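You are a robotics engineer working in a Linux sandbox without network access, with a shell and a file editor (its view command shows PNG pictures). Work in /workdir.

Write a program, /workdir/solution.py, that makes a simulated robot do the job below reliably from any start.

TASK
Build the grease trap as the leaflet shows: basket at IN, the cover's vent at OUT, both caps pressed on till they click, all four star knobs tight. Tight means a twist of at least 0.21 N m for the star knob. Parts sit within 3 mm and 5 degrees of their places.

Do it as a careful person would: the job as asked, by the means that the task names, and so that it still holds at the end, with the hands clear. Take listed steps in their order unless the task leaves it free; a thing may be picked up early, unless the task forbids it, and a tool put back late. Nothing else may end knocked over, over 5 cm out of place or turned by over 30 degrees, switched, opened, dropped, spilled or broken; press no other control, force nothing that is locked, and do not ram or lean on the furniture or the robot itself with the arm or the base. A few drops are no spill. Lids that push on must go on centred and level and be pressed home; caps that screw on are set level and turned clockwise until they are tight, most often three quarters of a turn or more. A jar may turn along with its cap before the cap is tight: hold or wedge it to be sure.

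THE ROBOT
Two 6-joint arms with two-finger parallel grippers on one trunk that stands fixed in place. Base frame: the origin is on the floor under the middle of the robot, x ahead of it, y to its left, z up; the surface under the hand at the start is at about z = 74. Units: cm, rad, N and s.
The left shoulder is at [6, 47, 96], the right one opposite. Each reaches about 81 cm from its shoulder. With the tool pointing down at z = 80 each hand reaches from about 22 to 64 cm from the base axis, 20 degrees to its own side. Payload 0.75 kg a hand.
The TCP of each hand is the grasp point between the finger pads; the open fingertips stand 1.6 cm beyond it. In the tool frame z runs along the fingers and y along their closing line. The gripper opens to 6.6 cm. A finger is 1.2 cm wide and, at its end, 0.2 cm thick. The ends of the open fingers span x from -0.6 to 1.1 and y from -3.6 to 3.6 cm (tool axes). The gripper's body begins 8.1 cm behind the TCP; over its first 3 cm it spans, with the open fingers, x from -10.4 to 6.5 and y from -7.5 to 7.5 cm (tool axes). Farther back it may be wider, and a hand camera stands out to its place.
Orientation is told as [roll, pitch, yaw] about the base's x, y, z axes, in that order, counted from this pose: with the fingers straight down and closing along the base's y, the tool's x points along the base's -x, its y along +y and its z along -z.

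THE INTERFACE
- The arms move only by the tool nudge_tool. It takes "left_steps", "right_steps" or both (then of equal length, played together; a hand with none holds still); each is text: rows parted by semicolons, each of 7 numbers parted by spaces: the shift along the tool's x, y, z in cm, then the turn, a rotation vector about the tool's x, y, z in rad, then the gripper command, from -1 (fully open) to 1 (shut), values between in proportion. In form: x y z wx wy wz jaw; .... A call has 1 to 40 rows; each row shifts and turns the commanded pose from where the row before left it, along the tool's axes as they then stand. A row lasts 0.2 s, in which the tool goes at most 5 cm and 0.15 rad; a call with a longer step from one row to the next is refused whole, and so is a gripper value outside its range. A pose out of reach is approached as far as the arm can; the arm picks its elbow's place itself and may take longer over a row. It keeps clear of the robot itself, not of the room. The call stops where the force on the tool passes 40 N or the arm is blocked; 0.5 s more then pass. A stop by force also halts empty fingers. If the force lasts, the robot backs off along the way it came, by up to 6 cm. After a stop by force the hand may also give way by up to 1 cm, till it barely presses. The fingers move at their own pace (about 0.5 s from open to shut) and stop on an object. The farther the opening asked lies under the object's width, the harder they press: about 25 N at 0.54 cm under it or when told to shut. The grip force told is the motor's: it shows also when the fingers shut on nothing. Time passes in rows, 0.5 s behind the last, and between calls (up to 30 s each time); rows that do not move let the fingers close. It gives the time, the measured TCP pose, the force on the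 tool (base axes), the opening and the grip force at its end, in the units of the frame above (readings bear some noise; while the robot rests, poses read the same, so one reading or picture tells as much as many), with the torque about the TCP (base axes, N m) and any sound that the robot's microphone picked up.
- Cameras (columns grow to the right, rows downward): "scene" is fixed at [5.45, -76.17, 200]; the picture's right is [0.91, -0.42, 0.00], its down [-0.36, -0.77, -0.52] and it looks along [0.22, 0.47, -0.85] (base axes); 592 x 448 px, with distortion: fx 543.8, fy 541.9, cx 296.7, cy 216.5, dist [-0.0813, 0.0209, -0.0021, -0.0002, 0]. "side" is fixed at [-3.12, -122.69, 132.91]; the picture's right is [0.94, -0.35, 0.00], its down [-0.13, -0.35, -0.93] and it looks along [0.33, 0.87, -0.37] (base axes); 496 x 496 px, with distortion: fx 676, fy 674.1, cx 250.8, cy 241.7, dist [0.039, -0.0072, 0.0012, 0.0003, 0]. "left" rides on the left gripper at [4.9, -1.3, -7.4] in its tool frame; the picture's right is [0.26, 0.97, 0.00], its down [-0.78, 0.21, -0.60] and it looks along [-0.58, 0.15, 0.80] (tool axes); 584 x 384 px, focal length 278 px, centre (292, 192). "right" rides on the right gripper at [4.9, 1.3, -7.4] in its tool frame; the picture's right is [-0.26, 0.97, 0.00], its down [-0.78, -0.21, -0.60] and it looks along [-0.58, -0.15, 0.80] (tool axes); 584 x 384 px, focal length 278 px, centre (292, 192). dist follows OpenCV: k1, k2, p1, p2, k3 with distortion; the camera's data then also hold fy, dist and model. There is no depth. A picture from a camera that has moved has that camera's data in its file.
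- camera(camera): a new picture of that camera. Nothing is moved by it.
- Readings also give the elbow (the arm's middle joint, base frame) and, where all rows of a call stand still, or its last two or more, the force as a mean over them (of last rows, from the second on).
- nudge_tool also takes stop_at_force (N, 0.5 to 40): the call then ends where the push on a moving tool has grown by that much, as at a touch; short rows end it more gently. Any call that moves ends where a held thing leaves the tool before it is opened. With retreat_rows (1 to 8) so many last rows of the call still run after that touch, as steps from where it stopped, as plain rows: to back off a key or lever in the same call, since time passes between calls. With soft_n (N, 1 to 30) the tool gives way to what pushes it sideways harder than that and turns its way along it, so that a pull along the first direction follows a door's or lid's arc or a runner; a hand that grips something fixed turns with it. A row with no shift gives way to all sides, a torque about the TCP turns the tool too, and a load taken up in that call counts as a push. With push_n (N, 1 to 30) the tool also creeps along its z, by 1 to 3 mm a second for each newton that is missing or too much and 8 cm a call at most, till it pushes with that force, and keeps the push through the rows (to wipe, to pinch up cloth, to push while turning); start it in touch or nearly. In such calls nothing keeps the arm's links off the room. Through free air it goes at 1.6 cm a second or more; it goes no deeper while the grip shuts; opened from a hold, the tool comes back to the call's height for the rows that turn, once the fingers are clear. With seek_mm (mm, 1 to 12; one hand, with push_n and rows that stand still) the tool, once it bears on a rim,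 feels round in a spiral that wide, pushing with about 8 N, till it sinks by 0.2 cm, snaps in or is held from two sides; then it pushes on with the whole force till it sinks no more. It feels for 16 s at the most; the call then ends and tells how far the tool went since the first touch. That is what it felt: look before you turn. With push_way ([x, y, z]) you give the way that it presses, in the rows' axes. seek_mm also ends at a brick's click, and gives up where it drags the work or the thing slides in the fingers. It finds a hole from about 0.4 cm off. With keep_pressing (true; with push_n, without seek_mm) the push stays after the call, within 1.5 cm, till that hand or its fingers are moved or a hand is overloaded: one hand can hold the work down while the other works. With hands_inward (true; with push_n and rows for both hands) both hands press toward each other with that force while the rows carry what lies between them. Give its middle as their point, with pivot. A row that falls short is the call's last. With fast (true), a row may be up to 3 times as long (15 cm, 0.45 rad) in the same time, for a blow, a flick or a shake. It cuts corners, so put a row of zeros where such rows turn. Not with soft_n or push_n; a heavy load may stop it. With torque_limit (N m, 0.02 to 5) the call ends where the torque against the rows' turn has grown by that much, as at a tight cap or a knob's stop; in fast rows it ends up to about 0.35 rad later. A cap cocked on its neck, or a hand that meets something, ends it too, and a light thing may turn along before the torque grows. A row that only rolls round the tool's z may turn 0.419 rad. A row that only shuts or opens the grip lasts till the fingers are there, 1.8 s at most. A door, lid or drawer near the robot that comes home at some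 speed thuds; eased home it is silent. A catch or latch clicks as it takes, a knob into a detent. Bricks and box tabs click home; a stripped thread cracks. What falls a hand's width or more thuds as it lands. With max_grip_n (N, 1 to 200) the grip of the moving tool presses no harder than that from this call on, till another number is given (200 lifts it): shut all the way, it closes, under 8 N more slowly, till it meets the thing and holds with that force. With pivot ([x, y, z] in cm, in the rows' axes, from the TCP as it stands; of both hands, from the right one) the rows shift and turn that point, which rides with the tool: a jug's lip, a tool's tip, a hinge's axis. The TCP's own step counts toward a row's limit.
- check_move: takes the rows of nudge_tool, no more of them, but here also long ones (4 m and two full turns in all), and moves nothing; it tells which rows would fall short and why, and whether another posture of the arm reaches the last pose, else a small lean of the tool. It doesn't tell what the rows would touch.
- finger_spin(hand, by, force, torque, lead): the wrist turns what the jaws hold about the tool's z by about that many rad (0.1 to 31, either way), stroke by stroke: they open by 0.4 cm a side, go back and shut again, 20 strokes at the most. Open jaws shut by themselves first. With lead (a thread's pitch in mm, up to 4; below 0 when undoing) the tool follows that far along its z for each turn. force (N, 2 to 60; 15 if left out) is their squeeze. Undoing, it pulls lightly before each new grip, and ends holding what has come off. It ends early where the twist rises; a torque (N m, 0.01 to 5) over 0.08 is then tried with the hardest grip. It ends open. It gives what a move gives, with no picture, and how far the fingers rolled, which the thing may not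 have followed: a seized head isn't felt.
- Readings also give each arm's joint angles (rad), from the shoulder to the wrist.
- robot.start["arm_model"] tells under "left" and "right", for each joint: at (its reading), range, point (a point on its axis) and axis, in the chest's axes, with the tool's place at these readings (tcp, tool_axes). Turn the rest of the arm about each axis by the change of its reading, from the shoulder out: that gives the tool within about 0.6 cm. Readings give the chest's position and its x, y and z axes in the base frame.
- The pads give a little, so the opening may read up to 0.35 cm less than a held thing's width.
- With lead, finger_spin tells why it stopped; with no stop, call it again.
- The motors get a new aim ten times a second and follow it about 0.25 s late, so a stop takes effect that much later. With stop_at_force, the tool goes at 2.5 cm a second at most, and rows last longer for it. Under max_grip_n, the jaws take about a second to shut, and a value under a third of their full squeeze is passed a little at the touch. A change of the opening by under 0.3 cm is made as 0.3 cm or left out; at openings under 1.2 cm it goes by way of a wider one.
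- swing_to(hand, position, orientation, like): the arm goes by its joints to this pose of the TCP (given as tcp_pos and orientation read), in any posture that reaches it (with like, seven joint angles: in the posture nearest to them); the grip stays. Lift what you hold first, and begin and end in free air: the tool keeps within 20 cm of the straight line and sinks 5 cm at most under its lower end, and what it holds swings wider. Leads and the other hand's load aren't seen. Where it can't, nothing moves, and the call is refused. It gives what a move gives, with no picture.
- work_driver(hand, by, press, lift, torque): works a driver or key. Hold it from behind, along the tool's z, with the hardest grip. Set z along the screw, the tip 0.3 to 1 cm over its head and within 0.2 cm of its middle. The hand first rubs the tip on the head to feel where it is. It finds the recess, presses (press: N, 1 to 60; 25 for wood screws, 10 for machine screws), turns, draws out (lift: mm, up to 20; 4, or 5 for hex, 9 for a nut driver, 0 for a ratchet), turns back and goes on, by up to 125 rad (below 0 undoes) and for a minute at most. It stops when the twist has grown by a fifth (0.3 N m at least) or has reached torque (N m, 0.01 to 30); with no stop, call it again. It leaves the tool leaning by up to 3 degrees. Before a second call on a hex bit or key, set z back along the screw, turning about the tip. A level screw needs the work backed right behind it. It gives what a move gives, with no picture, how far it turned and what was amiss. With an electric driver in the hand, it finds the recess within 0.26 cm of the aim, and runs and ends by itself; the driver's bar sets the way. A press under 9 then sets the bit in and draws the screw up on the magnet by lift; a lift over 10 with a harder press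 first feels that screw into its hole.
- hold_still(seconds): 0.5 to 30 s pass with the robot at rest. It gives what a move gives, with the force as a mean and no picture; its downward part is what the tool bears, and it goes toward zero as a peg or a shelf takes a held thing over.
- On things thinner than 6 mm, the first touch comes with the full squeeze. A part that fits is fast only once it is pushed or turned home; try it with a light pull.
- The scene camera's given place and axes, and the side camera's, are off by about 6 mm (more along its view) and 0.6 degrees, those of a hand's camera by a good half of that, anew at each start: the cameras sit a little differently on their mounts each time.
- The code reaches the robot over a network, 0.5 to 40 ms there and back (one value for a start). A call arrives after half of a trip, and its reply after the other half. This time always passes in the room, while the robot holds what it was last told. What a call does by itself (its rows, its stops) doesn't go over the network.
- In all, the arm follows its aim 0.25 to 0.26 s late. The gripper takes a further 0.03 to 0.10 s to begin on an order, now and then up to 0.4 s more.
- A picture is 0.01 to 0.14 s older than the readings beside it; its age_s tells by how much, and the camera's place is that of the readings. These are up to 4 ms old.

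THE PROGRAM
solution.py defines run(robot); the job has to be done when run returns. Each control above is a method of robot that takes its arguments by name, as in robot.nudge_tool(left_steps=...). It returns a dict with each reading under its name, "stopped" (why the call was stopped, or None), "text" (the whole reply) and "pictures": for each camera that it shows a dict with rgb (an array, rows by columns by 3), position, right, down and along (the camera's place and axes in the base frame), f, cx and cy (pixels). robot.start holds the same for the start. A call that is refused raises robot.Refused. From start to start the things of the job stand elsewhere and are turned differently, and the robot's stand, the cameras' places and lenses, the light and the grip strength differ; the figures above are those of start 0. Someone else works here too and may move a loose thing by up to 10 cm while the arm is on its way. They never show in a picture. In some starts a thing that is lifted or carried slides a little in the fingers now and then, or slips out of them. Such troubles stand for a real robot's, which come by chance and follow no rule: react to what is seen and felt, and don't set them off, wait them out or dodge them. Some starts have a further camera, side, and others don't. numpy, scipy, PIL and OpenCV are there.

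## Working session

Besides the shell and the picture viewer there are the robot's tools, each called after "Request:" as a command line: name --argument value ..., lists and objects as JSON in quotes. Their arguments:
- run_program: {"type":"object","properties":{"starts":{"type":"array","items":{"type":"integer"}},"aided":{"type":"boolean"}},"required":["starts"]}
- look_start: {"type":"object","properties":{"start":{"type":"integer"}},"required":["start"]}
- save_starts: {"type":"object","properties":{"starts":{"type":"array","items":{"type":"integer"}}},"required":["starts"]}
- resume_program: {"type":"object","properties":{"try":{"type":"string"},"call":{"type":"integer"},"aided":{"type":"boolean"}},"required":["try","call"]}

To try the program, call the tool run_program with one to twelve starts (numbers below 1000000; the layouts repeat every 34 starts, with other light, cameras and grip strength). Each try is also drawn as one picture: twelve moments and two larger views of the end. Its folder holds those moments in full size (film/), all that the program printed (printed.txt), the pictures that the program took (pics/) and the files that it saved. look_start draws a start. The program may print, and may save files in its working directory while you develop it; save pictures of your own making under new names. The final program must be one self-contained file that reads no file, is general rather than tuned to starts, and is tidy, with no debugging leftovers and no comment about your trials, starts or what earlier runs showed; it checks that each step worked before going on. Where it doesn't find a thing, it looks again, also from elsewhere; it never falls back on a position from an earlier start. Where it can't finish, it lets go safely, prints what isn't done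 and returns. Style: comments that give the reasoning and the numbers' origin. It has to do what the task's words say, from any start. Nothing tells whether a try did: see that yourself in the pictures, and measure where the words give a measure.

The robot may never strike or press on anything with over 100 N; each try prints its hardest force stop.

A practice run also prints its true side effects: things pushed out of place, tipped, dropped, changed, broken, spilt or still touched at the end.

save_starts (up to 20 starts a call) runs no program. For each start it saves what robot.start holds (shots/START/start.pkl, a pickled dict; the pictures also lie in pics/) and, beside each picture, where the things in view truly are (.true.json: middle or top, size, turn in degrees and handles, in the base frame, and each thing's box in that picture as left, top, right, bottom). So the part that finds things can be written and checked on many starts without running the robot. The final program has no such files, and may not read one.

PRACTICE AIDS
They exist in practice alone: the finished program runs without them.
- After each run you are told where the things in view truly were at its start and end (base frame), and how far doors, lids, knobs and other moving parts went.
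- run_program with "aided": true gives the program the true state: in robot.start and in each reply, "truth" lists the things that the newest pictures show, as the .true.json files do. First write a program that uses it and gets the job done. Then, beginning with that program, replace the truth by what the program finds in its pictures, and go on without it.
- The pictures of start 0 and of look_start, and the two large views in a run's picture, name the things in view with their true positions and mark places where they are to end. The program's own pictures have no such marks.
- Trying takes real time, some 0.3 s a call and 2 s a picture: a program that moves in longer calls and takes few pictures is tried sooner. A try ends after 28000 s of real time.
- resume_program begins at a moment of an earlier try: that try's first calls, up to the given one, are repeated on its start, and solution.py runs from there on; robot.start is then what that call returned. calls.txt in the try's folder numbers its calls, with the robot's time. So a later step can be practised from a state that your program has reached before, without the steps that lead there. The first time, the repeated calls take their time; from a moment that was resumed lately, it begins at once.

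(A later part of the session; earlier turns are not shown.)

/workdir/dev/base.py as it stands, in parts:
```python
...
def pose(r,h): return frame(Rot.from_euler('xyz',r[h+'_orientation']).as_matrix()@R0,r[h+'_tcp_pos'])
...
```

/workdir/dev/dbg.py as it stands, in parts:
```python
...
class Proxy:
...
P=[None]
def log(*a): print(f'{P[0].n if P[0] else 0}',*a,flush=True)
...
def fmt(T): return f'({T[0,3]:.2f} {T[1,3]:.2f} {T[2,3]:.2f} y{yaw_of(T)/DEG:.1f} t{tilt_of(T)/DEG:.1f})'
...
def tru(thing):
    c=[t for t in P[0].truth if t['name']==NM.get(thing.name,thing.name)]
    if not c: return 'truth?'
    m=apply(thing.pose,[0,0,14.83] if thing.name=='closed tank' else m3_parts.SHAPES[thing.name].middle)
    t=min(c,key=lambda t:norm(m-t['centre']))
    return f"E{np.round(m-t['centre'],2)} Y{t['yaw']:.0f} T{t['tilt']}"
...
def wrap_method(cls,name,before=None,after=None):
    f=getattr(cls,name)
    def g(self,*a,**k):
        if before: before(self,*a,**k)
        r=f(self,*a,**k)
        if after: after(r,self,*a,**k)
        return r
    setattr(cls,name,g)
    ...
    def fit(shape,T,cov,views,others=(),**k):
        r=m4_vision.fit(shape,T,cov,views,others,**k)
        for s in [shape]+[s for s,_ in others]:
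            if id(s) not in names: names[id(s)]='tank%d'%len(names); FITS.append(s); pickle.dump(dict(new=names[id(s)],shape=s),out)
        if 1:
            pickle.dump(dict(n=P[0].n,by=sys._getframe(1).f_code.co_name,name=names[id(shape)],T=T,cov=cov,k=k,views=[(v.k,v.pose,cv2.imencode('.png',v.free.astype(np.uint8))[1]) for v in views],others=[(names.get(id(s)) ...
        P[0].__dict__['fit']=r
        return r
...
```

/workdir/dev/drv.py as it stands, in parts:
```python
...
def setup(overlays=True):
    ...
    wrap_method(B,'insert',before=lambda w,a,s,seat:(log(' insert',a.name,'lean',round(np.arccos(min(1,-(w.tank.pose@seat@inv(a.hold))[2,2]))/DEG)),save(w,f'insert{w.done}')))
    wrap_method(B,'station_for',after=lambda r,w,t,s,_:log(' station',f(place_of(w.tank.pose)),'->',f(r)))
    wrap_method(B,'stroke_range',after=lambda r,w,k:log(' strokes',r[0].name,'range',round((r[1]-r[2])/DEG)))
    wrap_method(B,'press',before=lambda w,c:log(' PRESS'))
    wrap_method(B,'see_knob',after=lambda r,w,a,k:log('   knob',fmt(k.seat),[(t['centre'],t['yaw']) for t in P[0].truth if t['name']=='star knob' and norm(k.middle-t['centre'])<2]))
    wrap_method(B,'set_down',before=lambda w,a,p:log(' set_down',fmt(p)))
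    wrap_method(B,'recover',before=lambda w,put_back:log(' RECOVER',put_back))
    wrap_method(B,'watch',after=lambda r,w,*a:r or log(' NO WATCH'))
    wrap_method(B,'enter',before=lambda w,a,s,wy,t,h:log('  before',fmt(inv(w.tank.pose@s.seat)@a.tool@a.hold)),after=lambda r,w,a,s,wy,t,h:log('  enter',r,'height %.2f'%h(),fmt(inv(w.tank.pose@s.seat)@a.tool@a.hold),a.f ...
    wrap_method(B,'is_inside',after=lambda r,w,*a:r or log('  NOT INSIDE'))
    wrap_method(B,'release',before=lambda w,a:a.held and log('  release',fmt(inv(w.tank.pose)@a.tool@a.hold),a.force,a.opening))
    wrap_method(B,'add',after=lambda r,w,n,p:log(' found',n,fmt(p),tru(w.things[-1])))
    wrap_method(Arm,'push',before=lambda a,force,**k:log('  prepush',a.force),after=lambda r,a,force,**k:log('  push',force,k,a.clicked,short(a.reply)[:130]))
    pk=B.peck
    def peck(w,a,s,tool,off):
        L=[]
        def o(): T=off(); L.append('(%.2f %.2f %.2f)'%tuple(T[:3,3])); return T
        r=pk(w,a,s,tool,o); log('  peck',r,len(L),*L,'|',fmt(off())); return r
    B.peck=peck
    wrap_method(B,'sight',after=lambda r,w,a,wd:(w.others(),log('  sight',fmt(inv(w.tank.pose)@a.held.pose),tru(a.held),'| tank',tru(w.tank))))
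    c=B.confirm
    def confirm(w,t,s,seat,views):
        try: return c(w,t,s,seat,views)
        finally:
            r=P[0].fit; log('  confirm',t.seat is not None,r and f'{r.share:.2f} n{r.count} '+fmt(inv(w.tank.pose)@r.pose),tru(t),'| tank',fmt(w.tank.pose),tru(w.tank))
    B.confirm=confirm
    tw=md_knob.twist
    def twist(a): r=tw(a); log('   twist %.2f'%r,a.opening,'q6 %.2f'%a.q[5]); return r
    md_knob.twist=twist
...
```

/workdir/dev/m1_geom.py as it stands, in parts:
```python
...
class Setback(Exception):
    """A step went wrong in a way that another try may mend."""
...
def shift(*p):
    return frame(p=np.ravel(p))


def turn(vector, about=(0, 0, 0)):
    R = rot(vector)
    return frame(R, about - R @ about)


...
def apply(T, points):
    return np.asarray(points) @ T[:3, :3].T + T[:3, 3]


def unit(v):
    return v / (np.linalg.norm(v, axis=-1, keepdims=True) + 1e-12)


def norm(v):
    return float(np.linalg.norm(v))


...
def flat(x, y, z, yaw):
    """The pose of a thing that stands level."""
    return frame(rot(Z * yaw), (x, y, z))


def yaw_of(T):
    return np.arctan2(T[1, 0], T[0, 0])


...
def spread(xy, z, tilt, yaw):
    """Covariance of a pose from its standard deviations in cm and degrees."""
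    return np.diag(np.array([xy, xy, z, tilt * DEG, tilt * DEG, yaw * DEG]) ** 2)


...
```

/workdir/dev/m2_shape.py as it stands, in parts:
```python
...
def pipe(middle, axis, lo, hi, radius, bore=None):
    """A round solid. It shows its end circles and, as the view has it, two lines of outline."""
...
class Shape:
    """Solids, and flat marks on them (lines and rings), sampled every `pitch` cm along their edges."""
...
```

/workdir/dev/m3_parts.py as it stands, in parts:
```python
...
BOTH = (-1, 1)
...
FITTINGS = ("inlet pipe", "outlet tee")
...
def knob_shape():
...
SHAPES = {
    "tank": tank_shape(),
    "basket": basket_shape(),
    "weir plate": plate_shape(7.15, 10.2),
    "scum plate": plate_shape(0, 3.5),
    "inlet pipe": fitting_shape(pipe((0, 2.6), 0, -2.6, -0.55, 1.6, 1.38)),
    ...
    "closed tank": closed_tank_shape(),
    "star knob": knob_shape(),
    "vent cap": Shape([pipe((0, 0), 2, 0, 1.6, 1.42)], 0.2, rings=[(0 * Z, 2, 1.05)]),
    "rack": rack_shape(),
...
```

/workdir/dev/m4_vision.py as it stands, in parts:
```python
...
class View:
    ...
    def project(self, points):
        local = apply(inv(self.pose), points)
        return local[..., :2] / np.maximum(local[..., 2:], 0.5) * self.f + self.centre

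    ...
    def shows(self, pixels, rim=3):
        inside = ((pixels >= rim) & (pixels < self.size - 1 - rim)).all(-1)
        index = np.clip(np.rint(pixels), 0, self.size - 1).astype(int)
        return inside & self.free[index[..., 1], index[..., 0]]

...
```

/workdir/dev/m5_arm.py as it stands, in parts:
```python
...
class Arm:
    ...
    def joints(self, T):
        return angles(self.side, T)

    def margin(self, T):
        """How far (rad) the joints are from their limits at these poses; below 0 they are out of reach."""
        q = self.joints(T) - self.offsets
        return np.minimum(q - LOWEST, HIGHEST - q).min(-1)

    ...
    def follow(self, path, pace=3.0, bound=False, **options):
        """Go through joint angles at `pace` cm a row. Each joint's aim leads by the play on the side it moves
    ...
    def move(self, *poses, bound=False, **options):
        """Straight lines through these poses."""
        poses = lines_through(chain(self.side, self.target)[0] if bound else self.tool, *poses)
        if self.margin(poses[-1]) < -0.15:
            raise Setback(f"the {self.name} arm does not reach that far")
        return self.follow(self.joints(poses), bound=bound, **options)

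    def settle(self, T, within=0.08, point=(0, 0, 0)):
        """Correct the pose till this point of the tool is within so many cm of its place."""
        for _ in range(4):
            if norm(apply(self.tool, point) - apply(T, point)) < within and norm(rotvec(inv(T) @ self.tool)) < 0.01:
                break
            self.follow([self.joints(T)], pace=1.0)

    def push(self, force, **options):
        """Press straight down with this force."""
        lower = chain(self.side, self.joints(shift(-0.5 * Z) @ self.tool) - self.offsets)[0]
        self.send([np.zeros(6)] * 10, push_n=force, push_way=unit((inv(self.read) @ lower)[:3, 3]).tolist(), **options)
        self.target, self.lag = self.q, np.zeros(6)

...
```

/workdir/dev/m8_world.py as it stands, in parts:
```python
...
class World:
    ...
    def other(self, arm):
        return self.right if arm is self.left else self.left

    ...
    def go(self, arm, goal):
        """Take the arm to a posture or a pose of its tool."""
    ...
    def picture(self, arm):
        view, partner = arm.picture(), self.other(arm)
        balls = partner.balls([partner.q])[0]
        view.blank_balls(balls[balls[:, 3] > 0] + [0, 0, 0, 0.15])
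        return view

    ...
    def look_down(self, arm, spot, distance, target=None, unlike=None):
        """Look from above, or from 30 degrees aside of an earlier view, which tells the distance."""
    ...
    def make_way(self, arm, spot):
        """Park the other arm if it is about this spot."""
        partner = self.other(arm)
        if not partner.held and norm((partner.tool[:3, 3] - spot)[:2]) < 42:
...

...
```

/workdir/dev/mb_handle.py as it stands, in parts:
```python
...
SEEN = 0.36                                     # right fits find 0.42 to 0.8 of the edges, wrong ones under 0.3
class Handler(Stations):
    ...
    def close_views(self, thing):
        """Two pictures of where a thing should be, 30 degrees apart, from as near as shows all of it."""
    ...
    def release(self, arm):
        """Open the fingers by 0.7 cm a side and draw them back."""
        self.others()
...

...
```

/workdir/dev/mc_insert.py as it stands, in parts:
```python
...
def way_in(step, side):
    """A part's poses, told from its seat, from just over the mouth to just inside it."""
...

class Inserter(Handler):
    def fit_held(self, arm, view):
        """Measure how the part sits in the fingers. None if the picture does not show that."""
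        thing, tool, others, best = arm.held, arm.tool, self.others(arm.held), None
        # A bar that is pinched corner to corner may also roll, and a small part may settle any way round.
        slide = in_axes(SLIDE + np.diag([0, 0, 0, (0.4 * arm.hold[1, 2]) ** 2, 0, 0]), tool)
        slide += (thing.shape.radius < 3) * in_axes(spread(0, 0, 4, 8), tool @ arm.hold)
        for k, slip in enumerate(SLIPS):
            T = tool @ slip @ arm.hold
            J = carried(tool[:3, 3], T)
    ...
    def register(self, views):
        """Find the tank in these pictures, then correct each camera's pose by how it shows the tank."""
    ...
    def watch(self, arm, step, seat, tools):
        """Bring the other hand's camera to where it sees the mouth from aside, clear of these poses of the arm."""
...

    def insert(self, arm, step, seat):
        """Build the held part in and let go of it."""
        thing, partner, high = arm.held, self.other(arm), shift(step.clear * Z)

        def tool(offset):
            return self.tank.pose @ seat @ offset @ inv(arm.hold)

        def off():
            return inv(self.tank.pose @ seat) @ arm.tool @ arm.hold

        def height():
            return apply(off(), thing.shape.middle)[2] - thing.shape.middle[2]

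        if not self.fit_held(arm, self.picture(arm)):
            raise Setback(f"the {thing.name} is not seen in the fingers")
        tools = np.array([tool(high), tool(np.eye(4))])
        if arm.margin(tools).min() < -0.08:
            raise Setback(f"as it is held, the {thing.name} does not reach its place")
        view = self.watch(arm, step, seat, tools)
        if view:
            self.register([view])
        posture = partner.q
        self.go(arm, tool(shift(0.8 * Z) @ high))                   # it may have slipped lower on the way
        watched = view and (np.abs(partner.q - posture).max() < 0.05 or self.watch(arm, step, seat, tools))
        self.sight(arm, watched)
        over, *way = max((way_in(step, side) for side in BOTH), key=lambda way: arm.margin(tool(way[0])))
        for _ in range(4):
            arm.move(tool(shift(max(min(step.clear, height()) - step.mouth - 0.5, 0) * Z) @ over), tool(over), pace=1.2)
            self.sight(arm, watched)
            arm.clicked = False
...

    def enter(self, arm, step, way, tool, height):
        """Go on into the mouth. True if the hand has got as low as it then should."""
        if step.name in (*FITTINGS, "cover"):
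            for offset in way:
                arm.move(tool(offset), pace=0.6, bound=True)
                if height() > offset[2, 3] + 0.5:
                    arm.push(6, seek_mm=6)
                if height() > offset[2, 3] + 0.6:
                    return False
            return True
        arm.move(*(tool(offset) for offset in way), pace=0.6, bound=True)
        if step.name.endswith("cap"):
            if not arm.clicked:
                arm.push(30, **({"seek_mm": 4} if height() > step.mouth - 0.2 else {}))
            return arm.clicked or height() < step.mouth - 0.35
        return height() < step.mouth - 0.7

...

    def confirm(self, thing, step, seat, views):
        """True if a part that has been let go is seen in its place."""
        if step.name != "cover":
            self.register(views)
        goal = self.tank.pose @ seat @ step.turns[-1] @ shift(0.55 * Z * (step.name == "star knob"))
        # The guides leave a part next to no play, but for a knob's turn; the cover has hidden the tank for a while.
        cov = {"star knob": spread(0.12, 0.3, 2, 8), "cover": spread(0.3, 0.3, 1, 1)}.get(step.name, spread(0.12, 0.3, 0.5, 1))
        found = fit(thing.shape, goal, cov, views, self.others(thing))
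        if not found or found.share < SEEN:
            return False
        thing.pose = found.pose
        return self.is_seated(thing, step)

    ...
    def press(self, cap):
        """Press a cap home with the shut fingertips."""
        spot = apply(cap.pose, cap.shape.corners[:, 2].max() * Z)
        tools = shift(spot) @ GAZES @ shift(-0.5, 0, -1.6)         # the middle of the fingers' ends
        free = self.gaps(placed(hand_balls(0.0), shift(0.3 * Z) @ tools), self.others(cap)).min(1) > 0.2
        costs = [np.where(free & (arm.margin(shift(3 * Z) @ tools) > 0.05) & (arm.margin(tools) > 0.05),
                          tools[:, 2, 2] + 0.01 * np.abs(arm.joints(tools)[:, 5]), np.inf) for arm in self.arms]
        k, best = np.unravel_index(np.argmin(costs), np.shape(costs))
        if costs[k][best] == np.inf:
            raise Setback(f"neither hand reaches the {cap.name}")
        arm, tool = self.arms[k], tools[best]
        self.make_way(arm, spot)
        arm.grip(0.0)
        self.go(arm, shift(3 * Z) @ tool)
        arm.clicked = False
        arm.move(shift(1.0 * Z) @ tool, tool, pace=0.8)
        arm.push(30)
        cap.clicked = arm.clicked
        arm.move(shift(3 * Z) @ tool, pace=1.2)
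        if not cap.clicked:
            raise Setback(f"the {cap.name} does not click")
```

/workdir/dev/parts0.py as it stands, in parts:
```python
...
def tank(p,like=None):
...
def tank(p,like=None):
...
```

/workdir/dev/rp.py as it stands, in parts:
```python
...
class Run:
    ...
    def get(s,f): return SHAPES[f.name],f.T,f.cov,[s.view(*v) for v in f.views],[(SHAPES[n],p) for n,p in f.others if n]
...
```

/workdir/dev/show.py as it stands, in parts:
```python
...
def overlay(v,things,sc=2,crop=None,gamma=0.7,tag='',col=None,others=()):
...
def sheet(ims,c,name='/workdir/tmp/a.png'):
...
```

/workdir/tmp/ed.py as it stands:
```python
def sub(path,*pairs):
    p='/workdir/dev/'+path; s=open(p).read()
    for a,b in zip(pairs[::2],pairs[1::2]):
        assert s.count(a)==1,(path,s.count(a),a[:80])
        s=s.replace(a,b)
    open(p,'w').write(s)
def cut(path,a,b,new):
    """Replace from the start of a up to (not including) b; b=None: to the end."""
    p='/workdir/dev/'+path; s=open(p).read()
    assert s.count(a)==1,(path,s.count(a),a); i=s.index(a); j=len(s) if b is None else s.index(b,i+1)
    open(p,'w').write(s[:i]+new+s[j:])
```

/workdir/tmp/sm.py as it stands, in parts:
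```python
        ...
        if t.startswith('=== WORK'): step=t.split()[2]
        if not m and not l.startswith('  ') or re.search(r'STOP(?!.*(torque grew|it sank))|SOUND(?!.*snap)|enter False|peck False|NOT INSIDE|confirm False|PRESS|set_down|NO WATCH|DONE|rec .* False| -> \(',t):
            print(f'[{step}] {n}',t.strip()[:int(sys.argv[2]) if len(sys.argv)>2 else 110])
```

View /workdir/tmp/a.png

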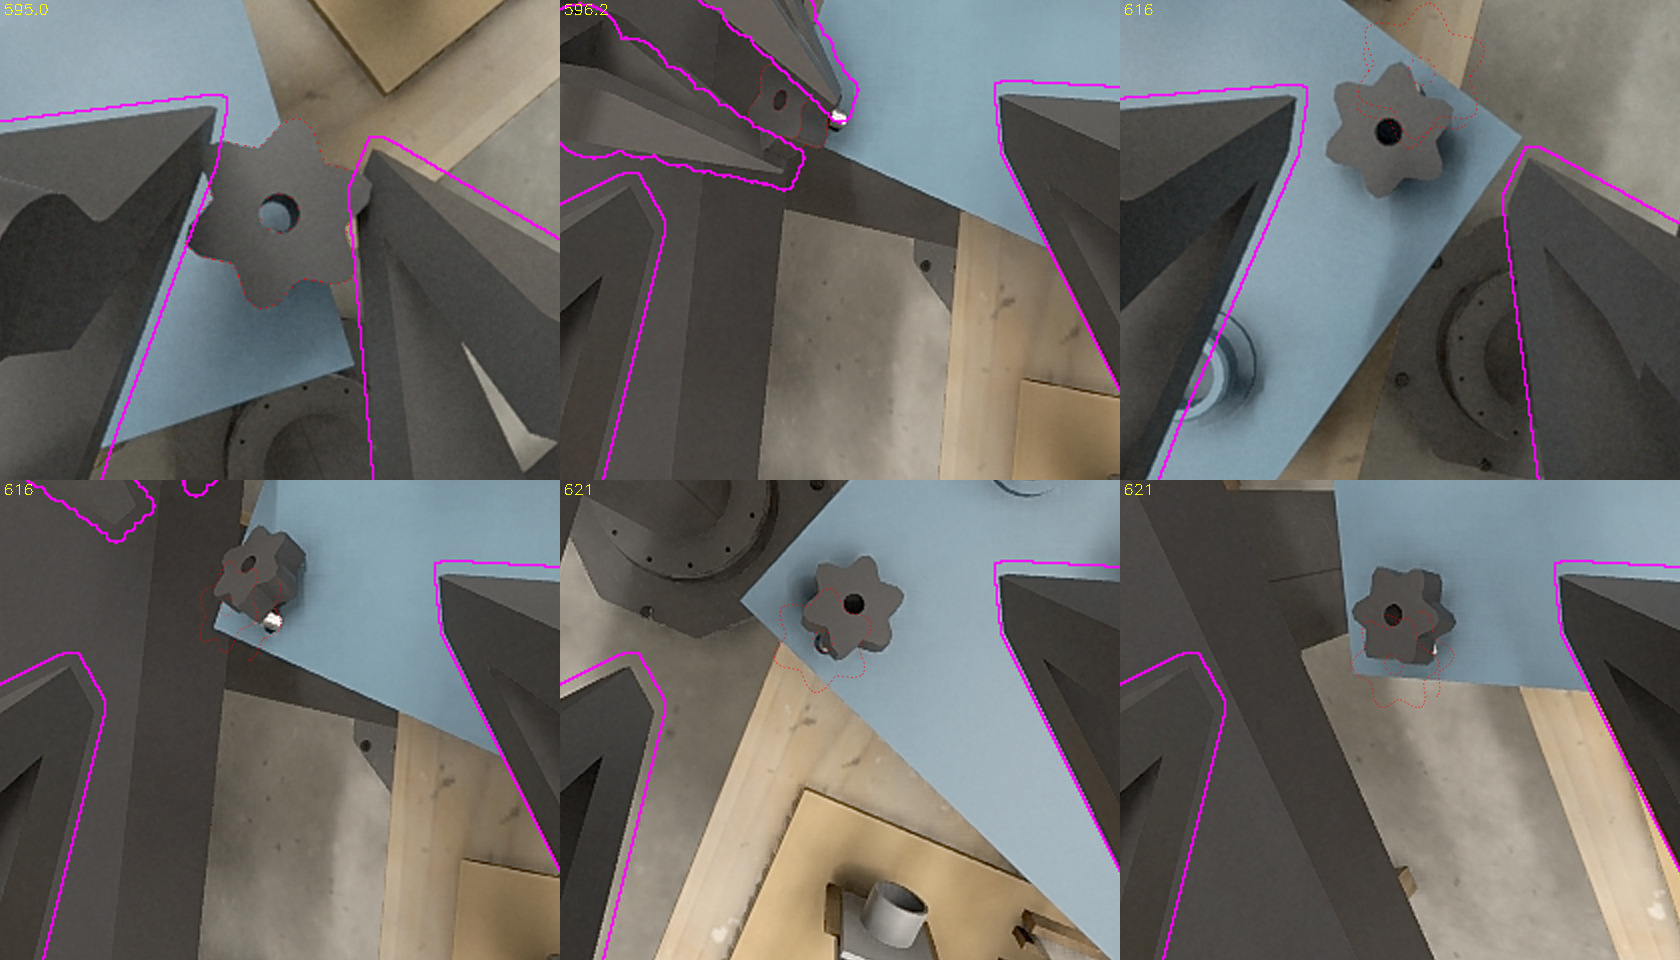

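```bash
cd /workdir; ls runs | tail -12; cat dev/lab.py; for d in runs/030*; do echo $d; grep -vE "^[0-9]+ +(held|rec|found)" $d/out.txt | cut -c1-200 | tail -60; done | head -150
```

```text
027_start29
028_start29
029_start0
029_start1
029_start12
029_start16
030_start16
030_start29
031_start0
031_start1
031_start14
031_start16
import sys,pickle
from m5_arm import *
np.set_printoptions(precision=2,suppress=True,linewidth=200)
OFF16=dict(right=np.array([-1.56,-0.22,0.46,4.84,-0.31,-3.28])*DEG,left=np.array([0.82,-0.25,0.85,-1.1,-2.12,-3.77])*DEG)
LOG=[]
def tpose(t,name):
    return flat(t['centre'][0],t['centre'][1],t['foot_top_z'][0],t['yaw']*DEG)
def truth(robot,name,cam='scene'):
    p=robot.camera(camera=cam)
    th=p['truth']; th=th['things'] if isinstance(th,dict) else th
    return [t for t in th if name in t['name']]
def down(p,yaw):
    return frame(rot(Z*yaw)@DOWN,p)
def jgo(a,T,pace=4.5):
    q=a.joints(T); a.follow(np.linspace(a.q,q,12)[1:],pace=pace)
def pic(robot,a,tag):
    c=a if isinstance(a,str) else a.name
    p=robot.camera(camera=c); d=dict(p['pictures'][c]); d.update(cam=c,tag=tag,truth=p.get('truth'))
    if not isinstance(a,str): d['r']={k:v for k,v in a.reply.items() if k not in('pictures','text')}
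    LOG.append(d); pickle.dump(LOG,open('log.pkl','wb'))
runs/030_start16
225 LAB turn-0.35 (0.12 -0.19 0.92 y-20.0 t0.5) [ 5.5 -5.7  0.2] tw 0.08 
226 LAB turn-0.60 (0.13 -0.17 0.92 y-34.0 t0.3) [ 4.5 -5.8  0.9] tw 0.08 
227 LAB pull (0.02 -0.04 1.12 y-34.4 t0.3) [-0.1 -1.  -2.7] tw 0.07 
228 LAB undone (0.09 -0.13 0.93 y16.8 t0.2) [-3.9  3.8  1.3] tw -0.10 
229 LAB lifted (0.17 0.02 1.53 y17.3 t0.5) [-1.2 -0.2 -3.4] tw -0.04 
236 TRIAL 9 0 0.12 air
236 LAB hover (0.00 -0.02 1.39 y0.0 t0.2) [ 1.1 -0.7 -3. ] tw 0.05 
237 LAB z1.10 (-0.09 0.06 1.01 y-0.2 t0.2) [-1.5  0.4  0.8] tw 0.09 
238 LAB z0.95 (0.07 0.08 0.89 y-0.2 t0.1) [ 2.1 -1.2  1.3] tw -0.06 
239 LAB z0.80 (-0.01 0.10 0.77 y-0.3 t0.1) [ 1.7 -2.1  1.9] tw -0.04 
240 LAB z0.65 (-0.03 0.10 0.62 y0.2 t0.1) [-1.8  1.5  3.9] tw -0.14 
241 LAB z0.50 (-0.03 0.10 0.62 y0.2 t0.1) [-1.9  1.   5.2] tw -0.09 
242 LAB turn-0.15 (0.01 0.09 0.63 y-8.3 t0.4) [ 3.6 -2.3 -2.6] tw 0.06 
243 LAB turn-0.35 (0.07 0.09 0.62 y-19.8 t0.4) [ 2.5 -3.3 -1.4] tw 0.14 
244 LAB turn-0.60 (0.12 0.08 0.63 y-33.9 t0.5) [ 5.9 -5.5 -0.8] tw 0.10 
245 LAB pull (0.00 0.18 0.73 y-34.3 t0.0) [-2.   0.6 -7.9] tw 0.12 
246 LAB undone (-0.45 0.11 0.65 y16.1 t1.1) [-8.3  8.6  0.5] tw -0.09 
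247 LAB lifted (0.34 0.20 1.58 y17.7 t0.8) [ 1.8 -2.3 -2.3] tw -0.04 
254 TRIAL 10 -0.12 0 air
254 LAB hover (-0.03 -0.01 1.32 y0.1 t0.2) [-2.9  2.   1.4] tw 0.02 
255 LAB z1.10 (-0.14 0.07 0.96 y0.0 t0.5) [-1.   1.7  0.7] tw -0.01 
256 LAB z0.95 (-0.15 0.02 1.12 y-0.0 t0.1) [ 6.  -5.4 -1.5] tw 0.02 
257 LAB z0.80 (-0.16 0.03 0.99 y-0.0 t0.1) [ 0.3 -1.1  2.5] tw -0.02 
258 LAB z0.65 (-0.16 0.02 0.95 y-0.0 t0.1) [0.  0.8 3.9] tw -0.04 
259 LAB z0.50 (-0.15 0.02 0.94 y-0.0 t0.1) [ 2.3 -2.  10.5] tw -0.03 
260 LAB turn-0.15 (-0.14 0.04 0.91 y-8.4 t0.4) [ 5.  -5.   0.1] tw 0.05 
261 LAB turn-0.35 (-0.02 0.14 0.82 y-19.8 t0.1) [ 2.7 -1.6 -1.8] tw 0.07 
262 LAB turn-0.60 (-0.02 0.05 0.82 y-34.0 t0.1) [ 6.1 -5.3 -1.9] tw 0.11 
263 LAB pull (-0.08 0.19 1.25 y-34.5 t0.1) [-0.2 -0.6 -3.1] tw 0.07 
264 LAB undone (-0.33 0.08 1.01 y16.5 t0.3) [-5.6  5.8 -0.4] tw -0.09 
265 LAB lifted (-0.17 0.09 1.56 y17.6 t0.1) [-0.5 -0.7 -2.6] tw -0.06 
272 TRIAL 11 0 -0.12 air
272 LAB hover (-0.10 -0.22 1.35 y-0.2 t0.6) [ 4.9 -5.9 -1.3] tw 0.07 
273 LAB z1.10 (-0.03 0.00 1.10 y0.2 t0.4) [-5.6  5.4 -0.5] tw -0.05 
274 LAB z0.95 (0.05 -0.21 0.93 y-0.1 t0.1) [ 2.8 -1.4  4.2] tw 0.06 
275 LAB z0.80 (0.06 -0.21 0.92 y-0.1 t0.1) [ 1.8 -2.7  9.7] tw 0.04 
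276 LAB z0.65 (0.06 -0.22 0.92 y0.1 t0.1) [ 1.7 -1.4  8.6] tw -0.09 
277 LAB z0.50 (0.06 -0.22 0.92 y0.1 t0.2) [ 0.8 -0.7 10.9] tw -0.11 
278 LAB turn-0.15 (0.18 -0.31 0.94 y-8.3 t0.4) [ 4.8 -6.8  1.8] tw 0.06 
279 LAB turn-0.35 (0.23 -0.32 0.94 y-19.9 t0.9) [ 5.7 -6.6  1.4] tw 0.11 
280 LAB turn-0.60 (0.26 -0.34 0.94 y-34.3 t0.3) [ 5.3 -6.1  1. ] tw 0.08 
281 LAB pull (0.14 -0.17 1.07 y-34.4 t0.2) [-0.4  0.6 -3.8] tw 0.07 
282 LAB undone (0.01 -0.11 0.94 y17.1 t0.1) [-5.2  4.9  0.4] tw -0.06 
283 LAB lifted (-0.03 -0.10 1.32 y17.5 t0.4) [ 0.5 -0.6 -3.6] tw 0.01 
283 Traceback (most recent call last):
  File "/workdir/dev/drv.py", line 46, in main
    w.build()
    ~~~~~~~^^
  File "/workdir/dev/me_main.py", line 71, in build
    self.work(step)
    ~~~~~~~~~^^^^^^
  File "/workdir/dev/dbg.py", line 63, in g
    r=f(self,*a,**k)
  File "/workdir/dev/me_main.py", line 44, in work
    self.insert(arm, step, min(step.seats, key=lambda seat: norm(self.tank.pose @ seat - pose)))
    ~~~~~~~~~~~^^^^^^^^^^^^^^^^^^^^^^^^^^^^^^^^^^^^^^^^^^^^^^^^^^^^^^^^^^^^^^^^^^^^^^^^^^^^^^^^^
  File "/workdir/dev/drv.py", line 98, in insert
    raise SystemError('lab over')
SystemError: lab over

runs/030_start29
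297 LAB turn-0.35 (0.20 -0.32 0.95 y-20.0 t0.4) [ 1.7 -6.5 -1.8] tw 0.01 
298 LAB turn-0.60 (0.16 -0.38 0.95 y-34.8 t0.3) [ 2.3 -7.1 -0.5] tw 0.05 
299 LAB pull (0.09 -0.12 1.02 y-34.8 t0.5) [ 0.6  1.  -5. ] tw -0.02 
300 LAB undone (0.33 0.02 0.97 y17.4 t0.3) [-1.9  5.4  1. ] tw -0.11 
301 LAB lifted (0.15 -0.05 1.30 y17.2 t0.5) [ 0.9 -2.2 -3.2] tw -0.00 
308 TRIAL 9 0 0.12 air
308 LAB hover (-0.05 0.06 1.25 y-0.3 t0.0) [ 2.8 -8.2 -2.4] tw -0.10 
309 LAB z1.10 (-0.01 0.40 0.96 y0.4 t0.1) [-1.7  2.2  1.1] tw -0.02 
310 LAB z0.95 (0.05 -0.21 1.24 y-0.3 t0.3) [-1.7  3.9  0.5] tw 0.03 
311 LAB z0.80 (-0.02 -0.17 0.98 y-0.3 t0.4) [ 2.3 -2.8  2.8] tw -0.01 
312 LAB z0.65 (0.01 -0.19 0.97 y-0.3 t0.5) [ 1.2 -0.7  3.4] tw -0.05 
313 LAB z0.50 (0.02 -0.21 0.97 y-0.3 t0.6) [-0.3 -0.3  4.3] tw -0.01 
314 LAB turn-0.15 (0.05 -0.46 0.96 y-8.4 t0.6) [ 1.6 -7.5 -1.6] tw 0.02 
315 LAB turn-0.35 (-0.01 -0.45 0.99 y-20.2 t0.5) [ 3.4 -5.1 -2.5] tw 0.05 
316 LAB turn-0.60 (0.00 -0.46 1.02 y-34.4 t0.5) [ 2.9 -6.6 -0.9] tw 0.05 
317 LAB pull (-0.04 -0.46 1.37 y-34.6 t0.2) [-0.6  0.6 -3.8] tw 0.01 
318 LAB undone (0.01 -0.13 1.00 y16.9 t0.3) [-1.3  8.2  0.4] tw -0.11 
319 LAB lifted (-0.01 -0.30 1.52 y17.4 t0.1) [ 0.3 -2.9 -3.1] tw 0.02 
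326 TRIAL 10 -0.12 0 air
326 LAB hover (-0.11 0.01 1.31 y-0.0 t0.2) [-1.7  6.4  0.5] tw 0.02 
327 LAB z1.10 (-0.12 -0.03 1.11 y-0.1 t0.2) [ 0.2 -1.9  1.3] tw -0.02 
328 LAB z0.95 (0.00 0.08 1.10 y0.3 t0.3) [-3.6  6.6 -0.3] tw 0.03 
329 LAB z0.80 (-0.08 0.07 0.91 y0.1 t0.1) [ 0.  -2.2  3. ] tw -0.05 
330 LAB z0.65 (-0.15 0.06 0.80 y0.3 t0.2) [-1.   3.6 -0.1] tw 0.07 
331 LAB z0.50 (-0.22 0.08 0.61 y0.6 t0.3) [-1.   2.7  3.7] tw 0.13 
332 LAB turn-0.15 (-0.15 -0.04 0.60 y-8.0 t0.2) [  3.8 -10.3  -1.5] tw 0.23 
333 LAB turn-0.35 (-0.23 -0.01 0.60 y-19.6 t0.4) [ 2.7 -8.3 -3.3] tw 0.10 
334 LAB turn-0.60 (-0.23 0.00 0.59 y-34.0 t0.1) [ 2.8 -7.7 -3. ] tw 0.22 
335 LAB pull (-0.30 0.17 0.60 y-34.0 t0.6) [-1.3  0.3 -6. ] tw 0.03 
336 LAB undone (-0.23 0.06 0.62 y16.8 t0.2) [-1.9  7.4  0.2] tw -0.07 
337 LAB lifted (-0.25 0.13 1.40 y17.2 t0.5) [ 0.7 -1.8 -4.3] tw 0.05 
344 TRIAL 11 0 -0.12 air
344 LAB hover (-0.03 -0.26 1.30 y-0.2 t0.3) [-3.7  6.8  0.2] tw 0.04 
345 LAB z1.10 (0.12 -0.19 1.18 y-0.1 t0.3) [-0.2 -0.6  2.2] tw -0.05 
346 LAB z0.95 (0.15 -0.05 0.98 y0.0 t0.4) [0.3 0.1 2.9] tw -0.01 
347 LAB z0.80 (0.14 -0.04 0.99 y0.1 t0.5) [-0.6  3.1  4.1] tw -0.02 
348 LAB z0.65 (0.14 -0.04 0.99 y0.1 t0.5) [0.7 2.8 5.6] tw -0.04 
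349 LAB z0.50 (0.14 -0.05 0.99 y0.1 t0.5) [-1.5  2.9  5.4] tw -0.04 
350 LAB turn-0.15 (0.13 -0.26 0.98 y-8.4 t0.1) [ 2.2 -7.4 -0.2] tw 0.09 
351 LAB turn-0.35 (0.11 -0.12 0.98 y-20.0 t0.2) [ 1.9 -6.7 -1. ] tw 0.09 
352 LAB turn-0.60 (0.13 -0.13 0.98 y-34.3 t0.4) [ 2.8 -7.9 -1.3] tw 0.02 
353 LAB pull (0.15 0.13 1.02 y-34.5 t0.7) [ 0.7  0.2 -2.5] tw -0.05 
354 LAB undone (0.33 0.08 1.00 y17.1 t0.8) [-1.5  8.4  2. ] tw -0.09 
355 LAB lifted (-0.00 -0.17 1.38 y17.2 t0.2) [ 3.3 -5.7 -2.3] tw -0.06 
355 Traceback (most recent call last):
  File "/workdir/dev/drv.py", line 46, in main
    w.build()
    ~~~~~~~^^
  File "/workdir/dev/me_main.py", line 71, in build
    self.work(step)
    ~~~~~~~~~^^^^^^
  File "/workdir/dev/dbg.py", line 63, in g
    r=f(self,*a,**k)
  File "/workdir/dev/me_main.py", line 44, in work
    self.insert(arm, step, min(step.seats, key=lambda seat: norm(self.tank.pose @ seat - pose)))
    ~~~~~~~~~~~^^^^^^^^^^^^^^^^^^^^^^^^^^^^^^^^^^^^^^^^^^^^^^^^^^^^^^^^^^^^^^^^^^^^^^^^^^^^^^^^^
  File "/workdir/dev/drv.py", line 98, in insert
    raise SystemError('lab over')
SystemError: lab over
```

```bash
cd /workdir; export OMP_NUM_THREADS=1; cat > tmp/t37.py <<'EOF'
import sys; sys.path.insert(0,'dev')
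from rp import *
STUD=Shape([pipe((0,0),2,0,STUD_TOP-RIM-LID,0.29)],0.1)
R=Run(sys.argv[1]); ims=[]
for f in R.fits:
    if f.by in('sight','register') and f.name.startswith('tank') and f.res and len(f.views)==1 and SHAPES[f.name].corners[:,2].max()>16:
        sh,T,cov,views,others=R.get(f); v=views[0]; tank=f.res[0]
        knobs=[p for n,p in f.others if n=='star knob']
        k=[min(norm(p[:3,3]-apply(tank,[*s,14])) for p in knobs) for s in STUDS] if knobs else [9]*4
        for s,d in zip(STUDS,k):
            S=tank@shift(*s,RIM+LID); px=v.project(S[:3,3]+0.5*Z); dist=norm(S[:3,3]-v.pose[:3,3])
            if not v.shows(px,20) or dist>26 or d<0.9 and f.by=='register': continue
            r=fit(STUD,S,spread(0.15,0.03,0.2,0.2),[v],[o for o in others])
            if not r or r.count<15: continue
            o=(inv(S)@r.pose)[:3,3]; w=unit((S[:3,3]-v.pose[:3,3])@tank[:3,:3])
            print(f.n,f.by,s,'d%.0f'%dist,'way',w,'off',o,'sd',np.sqrt(np.diag(r.cov))[:2],round(r.share,2),r.count,'tank',round(f.res[1],2),f.res[2])
            if len(ims)<24: ims.append(overlay(v,[(STUD,r.pose)],5,[int(px[0])-25,int(px[1])-25,int(px[0])+25,int(px[1])+25],tag=str(f.n),others=[]))
sheet(ims,6)
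EOF
python tmp/t37.py 031_start14
```

```text
119 register (-10.0, -8.9) d25 way [-0.6   0.63 -0.49] off [-0.08 -0.02  0.  ] sd [0.07 0.07] 0.64 34 tank 0.52 392
122 sight (-10.0, -8.9) d25 way [-0.6   0.63 -0.49] off [-0.05 -0.04 -0.  ] sd [0.07 0.07] 0.48 34 tank 0.52 392
122 sight (-10.0, -8.9) d13 way [ 0.22  0.25 -0.94] off [ 0.03 -0.04 -0.  ] sd [0.04 0.03] 0.36 18 tank 0.58 388
211 register (-10.0, 8.9) d25 way [-0.07  0.88 -0.48] off [-0.06 -0.02 -0.  ] sd [0.09 0.03] 0.45 34 tank 0.69 180
227 register (-10.0, 8.9) d26 way [-0.77  0.37 -0.51] off [-0.1  -0.05  0.  ] sd [0.05 0.1 ] 0.43 34 tank 0.65 132
230 sight (-10.0, 8.9) d26 way [-0.78  0.38 -0.5 ] off [-0.02  0.01  0.  ] sd [0.05 0.1 ] 0.33 34 tank 0.59 133
230 sight (-10.0, 8.9) d14 way [ 0.13  0.41 -0.9 ] off [-0.08 -0.01  0.  ] sd [0.03 0.02] 0.3 34 tank 0.54 34
265 sight (-10.0, 8.9) d12 way [ 0.12  0.45 -0.89] off [-0.07 -0.1  -0.  ] sd [0.03 0.01] 0.65 31 tank 0.6 31
391 sight (10.0, -8.9) d14 way [-0.31 -0.1  -0.95] off [-0.09 -0.08  0.  ] sd [0.03 0.02] 0.32 21 tank 0.51 273
493 register (10.0, 8.9) d20 way [ 0.71 -0.01 -0.7 ] off [-0.1  -0.04 -0.01] sd [0.06 0.03] 0.45 33 tank 0.74 91
497 sight (10.0, 8.9) d20 way [ 0.71 -0.01 -0.7 ] off [-0.09 -0.04 -0.  ] sd [0.06 0.03] 0.47 33 tank 0.72 86
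500 sight (10.0, 8.9) d20 way [ 0.71 -0.01 -0.7 ] off [-0.06 -0.05 -0.  ] sd [0.08 0.04] 0.75 15 tank 0.84 69
532 sight (10.0, 8.9) d20 way [ 0.71 -0.   -0.7 ] off [-0.05 -0.04 -0.  ] sd [0.07 0.04] 0.5 20 tank 0.82 70
```

View /workdir/tmp/a.png

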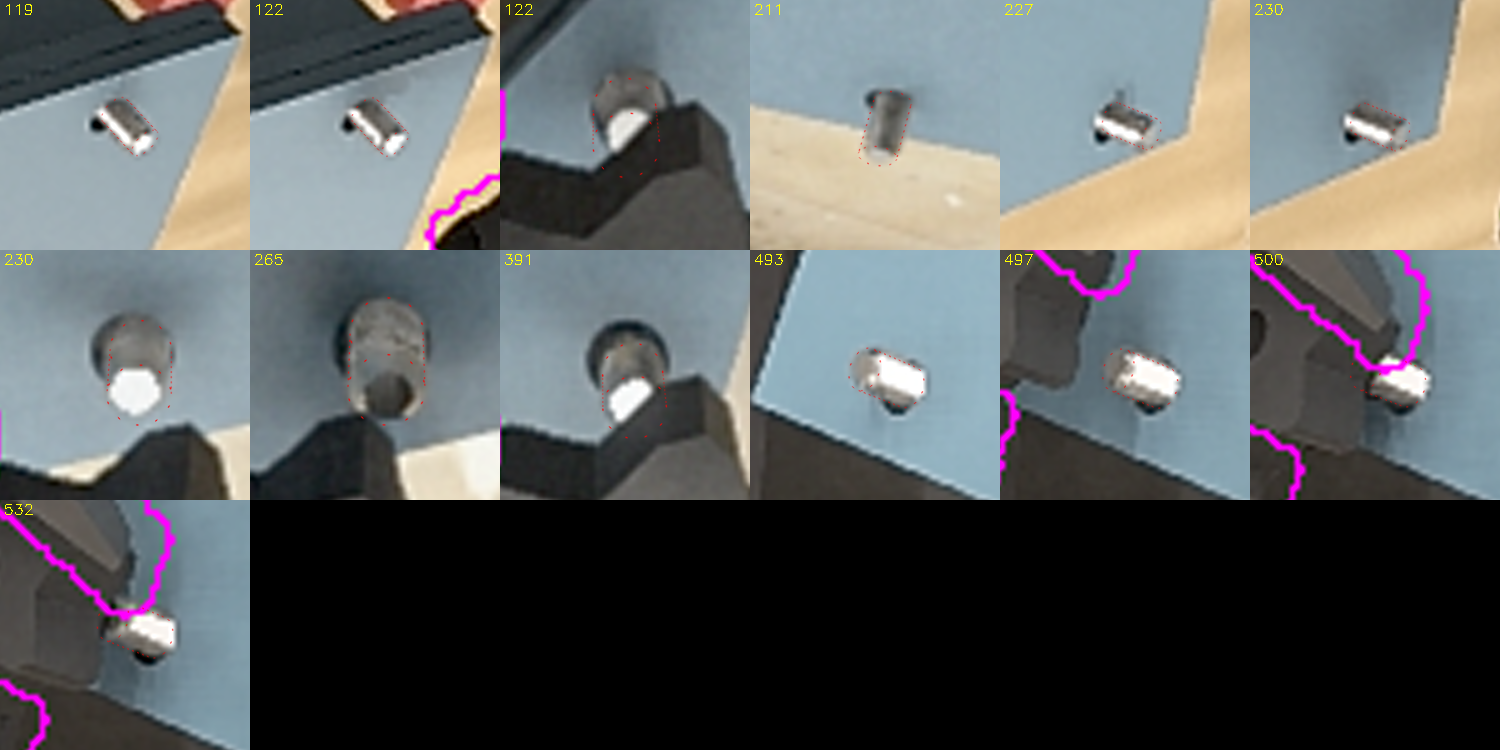

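```bash
cd /workdir; export OMP_NUM_THREADS=1; python - <<'EOF'
import sys; sys.path.insert(0,'tmp')
from ed import *
sub('m3_parts.py','''    "star knob": knob_shape(),
''','''    "stud": Shape([pipe((0, 0), 2, 0, 0.76, 0.29)], 0.1, rings=[(0.9 * Z, 2, 0.19)]),     # as it stands out of the cover
    "star knob": knob_shape(),
''')
cut('mc_insert.py','''    def insert(self, arm, step, seat):''','''    def enter(self, arm, step, way, tool, height):''','''    def insert(self, arm, step, seat):
        """Build the held part in and let go of it."""
        thing, partner = arm.held, self.other(arm)
        job = Placing(self, arm, step, seat)
        if not self.fit_held(arm, self.picture(arm)):
            raise Setback(f"the {thing.name} is not seen in the fingers")
        tools = np.array([job.tool(shift(step.clear * Z)), job.tool(np.eye(4))])
        if arm.margin(tools).min() < -0.08:
            raise Setback(f"as it is held, the {thing.name} does not reach its place")
        view = self.watch(arm, step, seat, tools)
        if view:
            self.register([view])
        posture = partner.q
        self.go(arm, job.tool(shift((step.clear + 0.8) * Z)))       # it may have slipped lower on the way
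        job.watched = view and (np.abs(partner.q - posture).max() < 0.05 or self.watch(arm, step, seat, tools))
        job.start_thread() if step.name == "star knob" else job.slide_in()
        self.release(arm)
        thing.clicked = arm.clicked
        if not self.confirm(thing, step, seat, job.views()) and not self.confirm(thing, step, seat, self.close_views(thing)):
            raise Setback(f"the {thing.name} is not seen in its place")

''')
cut('mc_insert.py','''    def enter(self, arm, step, way, tool, height):''','''    def confirm(self, thing, step, seat, views):''','')
sub('mc_insert.py','''class Inserter(Handler):
''','''class Placing:
    """The last few cm of a held part's way to its seat. `watched` tells whether the other hand looks on."""

    def __init__(self, world, arm, step, seat):
        self.world, self.arm, self.step, self.seat, self.watched = world, arm, step, seat, False

    def tool(self, offset):
        """The tool's pose that holds the part so far off its seat."""
        return self.world.tank.pose @ self.seat @ offset @ inv(self.arm.hold)

    @property
    def offset(self):
        return inv(self.world.tank.pose @ self.seat) @ self.arm.tool @ self.arm.hold

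    @property
    def height(self):
        middle = self.arm.held.shape.middle
        return apply(self.offset, middle)[2] - middle[2]

    def views(self):
        return [self.world.picture(arm) for arm in (self.world.arms if self.watched else [self.arm])]

    def sight(self):
        self.world.sight(self.arm, self.watched)

    def slide_in(self):
        arm, step, tool = self.arm, self.step, self.tool
        self.sight()
        over, *way = max((way_in(step, side) for side in BOTH), key=lambda way: arm.margin(tool(way[0])))
        for _ in range(4):
            above = max(min(step.clear, self.height) - step.mouth - 0.5, 0)
            arm.move(tool(shift(above * Z) @ over), tool(over), pace=1.2)
            self.sight()
            arm.settle(tool(over), point=arm.hold[:3, 3])
            arm.clicked = False
            if self.enter(way) and self.is_inside():
                break
            arm.move(shift((step.mouth + 0.8 - self.height) * Z) @ arm.tool, pace=1.0)
        else:
            raise Setback(f"the {step.name} does not go in")
        if step.mouth > 1.2:                    # a cap is as far down as it goes
            if self.height > 1.0:
                arm.move(tool(shift(0.6 * Z)), pace=1.2, stop_at_force=25)
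            if self.height < 1.5:
                arm.move(tool(shift(-0.4 * Z)), pace=0.6, bound=True)
            if self.height > 0.3:
                arm.push(10)
            if self.height > 0.5:
                raise Setback(f"the {step.name} sticks {self.height:.1f} cm over its seat")

    def enter(self, way):
        """Go on into the mouth. True if the hand has got as low as it then should."""
        arm, step = self.arm, self.step
        if step.name in (*FITTINGS, "cover"):
            for offset in way:
                arm.move(self.tool(offset), pace=0.6, bound=True)
                if self.height > offset[2, 3] + 0.5:
                    arm.push(6, seek_mm=6)
                if self.height > offset[2, 3] + 0.6:
                    return False
            return True
        arm.move(*(self.tool(offset) for offset in way), pace=0.6, bound=True)
        if step.name.endswith("cap"):
            if not arm.clicked:
                arm.push(30, **({"seek_mm": 4} if self.height > step.mouth - 0.2 else {}))
            return arm.clicked or self.height < step.mouth - 0.35
        return self.height < step.mouth - 0.7

    def is_inside(self):
        """A part that has caught on the rim slides or swivels in the fingers, and the hand does not feel that."""
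        step = self.step
        if step.mouth < 5:
            return True
        self.sight()
        corners = self.arm.held.shape.corners
        feet = corners[np.abs(corners[:, 2]) < 0.01]
        moves = apply(self.offset, feet) - feet
        return (np.abs(moves[:, :2]).max() < (0.7 if step.name == "basket" else 0.4)
                and moves[:, 2].max() < step.mouth - (1.1 if step.name in FITTINGS else 0.6))

    def find_stud(self):
        """The cover, by which the tank is now seen, has 1 mm of play on the studs."""
        world, views = self.world, self.views()
        world.register(views)
        found = fit(SHAPES["stud"], world.tank.pose @ self.seat, spread(0.08, 0.03, 0.2, 0.2), views, world.others())
        if found and found.share > SEEN:
            self.seat = flat(*(inv(world.tank.pose) @ found.pose)[:2, 3], self.seat[2, 3], yaw_of(self.seat))

    def start_thread(self):
        """Get a knob onto its stud and start the thread.

        Within 1.2 mm of the stud's middle the knob sinks by 3.5 mm. The arm is not that exact, and the robot's
        own search drags the tank along. So the knob is dabbed on, each time where the bore is most likely to be
        by now, and the cameras tell where it has landed."""
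        arm, mouth = self.arm, self.step.mouth
        self.find_stud()
        self.sight()
        arm.move(self.tool(shift((mouth + 1.2) * Z)), pace=1.2)
        self.sight()
        spots = np.mgrid[-0.4:0.41:0.04, -0.4:0.41:0.04].reshape(2, -1).T
        chances = np.exp(-0.5 * (spots ** 2).sum(1) / 0.09 ** 2)
        drift, top = np.zeros(2), mouth
        for k in range(20):
            aim = spots[np.argmax(chances)]
            up, over, down = (arm.joints(self.tool(shift(*(aim - drift), mouth + z))) for z in (1.2, 0.4, -0.45))
            # Every joint comes from the same side each time, so that its friction errs alike and can be allowed for.
            way = np.where(down > over, 1, -1)
            arm.follow([over - way * np.maximum(np.abs(over - up), 0.007)], pace=0.9, bound=k > 0)
            arm.follow([over, down], pace=0.5)
            self.sight()
            *landed, height = self.offset[:3, 3]
            if (height < top - 0.15 or norm(landed) < 0.1) and self.catches(drift):
                return
            top = max(top, height)
            drift += (0.6 if k else 0.9) * np.clip(landed - aim, -0.3, 0.3)
            chances *= 1 - 0.8 * np.exp(-0.5 * ((spots - landed) ** 2).sum(1) / 0.09 ** 2)
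        raise Setback("the knob does not go on its stud")

    def catches(self, drift):
        """Turn the knob a little, and try with a pull of a few newtons whether the thread has taken it."""
        arm, turned = self.arm, self.step.turns[-1]
        pressed = shift(*(self.offset[:2, 3] - drift), self.offset[2, 3] - 0.4)
        arm.move(self.tool(pressed @ turn(0.15 * Z)), self.tool(pressed @ turned), pace=0.7, bound=True)
        at = self.offset[:3, 3]
        arm.move(self.tool(shift(at + 0.65 * Z) @ turned), pace=0.7, bound=True)
        if self.offset[2, 3] < at[2] + 0.3:
            arm.move(self.tool(shift(at) @ turned), pace=0.7, bound=True)
            return True
        arm.move(self.tool(shift(*at[:2], self.step.mouth + 1.0) @ turned), pace=0.9)
        self.sight()
        return False


class Inserter(Handler):
''')
s=open('dev/drv.py').read()
a=s.index("    wrap_method(B,'enter'"); b=s.index("    wrap_method(B,'release'")
s=s[:a]+"""    J=Placing; rel=lambda j:fmt(inv(j.world.tank.pose@j.step.seat)@j.arm.tool@j.arm.hold)
    wrap_method(J,'enter',before=lambda j,wy:log('  before',rel(j)),after=lambda r,j,wy:log('  enter',r,'height %.2f'%j.height,rel(j),j.arm.force))
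    wrap_method(J,'is_inside',after=lambda r,j:r or log('  NOT INSIDE'))
    wrap_method(J,'find_stud',after=lambda r,j:log('  stud',j.seat[:2,3],P[0].fit and (round(P[0].fit.share,2),P[0].fit.count)))
    wrap_method(J,'catches',after=lambda r,j,d:log('  catches',r,fmt(j.offset),j.arm.force,'drift',d))
    js=J.sight
    def sight(j):
        b=fmt(j.offset); js(j); j.world.others(); log('  sight',b,'->',fmt(j.offset),tru(j.arm.held),'| tank',fmt(j.world.tank.pose),tru(j.world.tank),j.arm.force)
    J.sight=sight
"""+s[b:]
a=s.index("    pk=B.peck"); b=s.index("    c=B.confirm")
s=s[:a]+s[b:]
open('dev/drv.py','w').write(s)
s=open('tmp/sm.py').read().replace("peck False","catches False")
open('tmp/sm.py','w').write(s)
sub('m8_world.py','''            self.make_way(arm, spot)
            yield self.look_down(arm, spot, 40)
''','''            try:
                self.make_way(arm, spot)
                yield self.look_down(arm, spot, 40)
            except Setback as setback:
                print(f"a look is left out: {setback}")
''')
EOF
cd dev; python -c "
import drv; drv.setup(); print(len(drv.SHAPES['stud'].points))"; rm -f fits.pkl; cd ..; python tmp/mk.py "skip=8"
```

```text
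30
```

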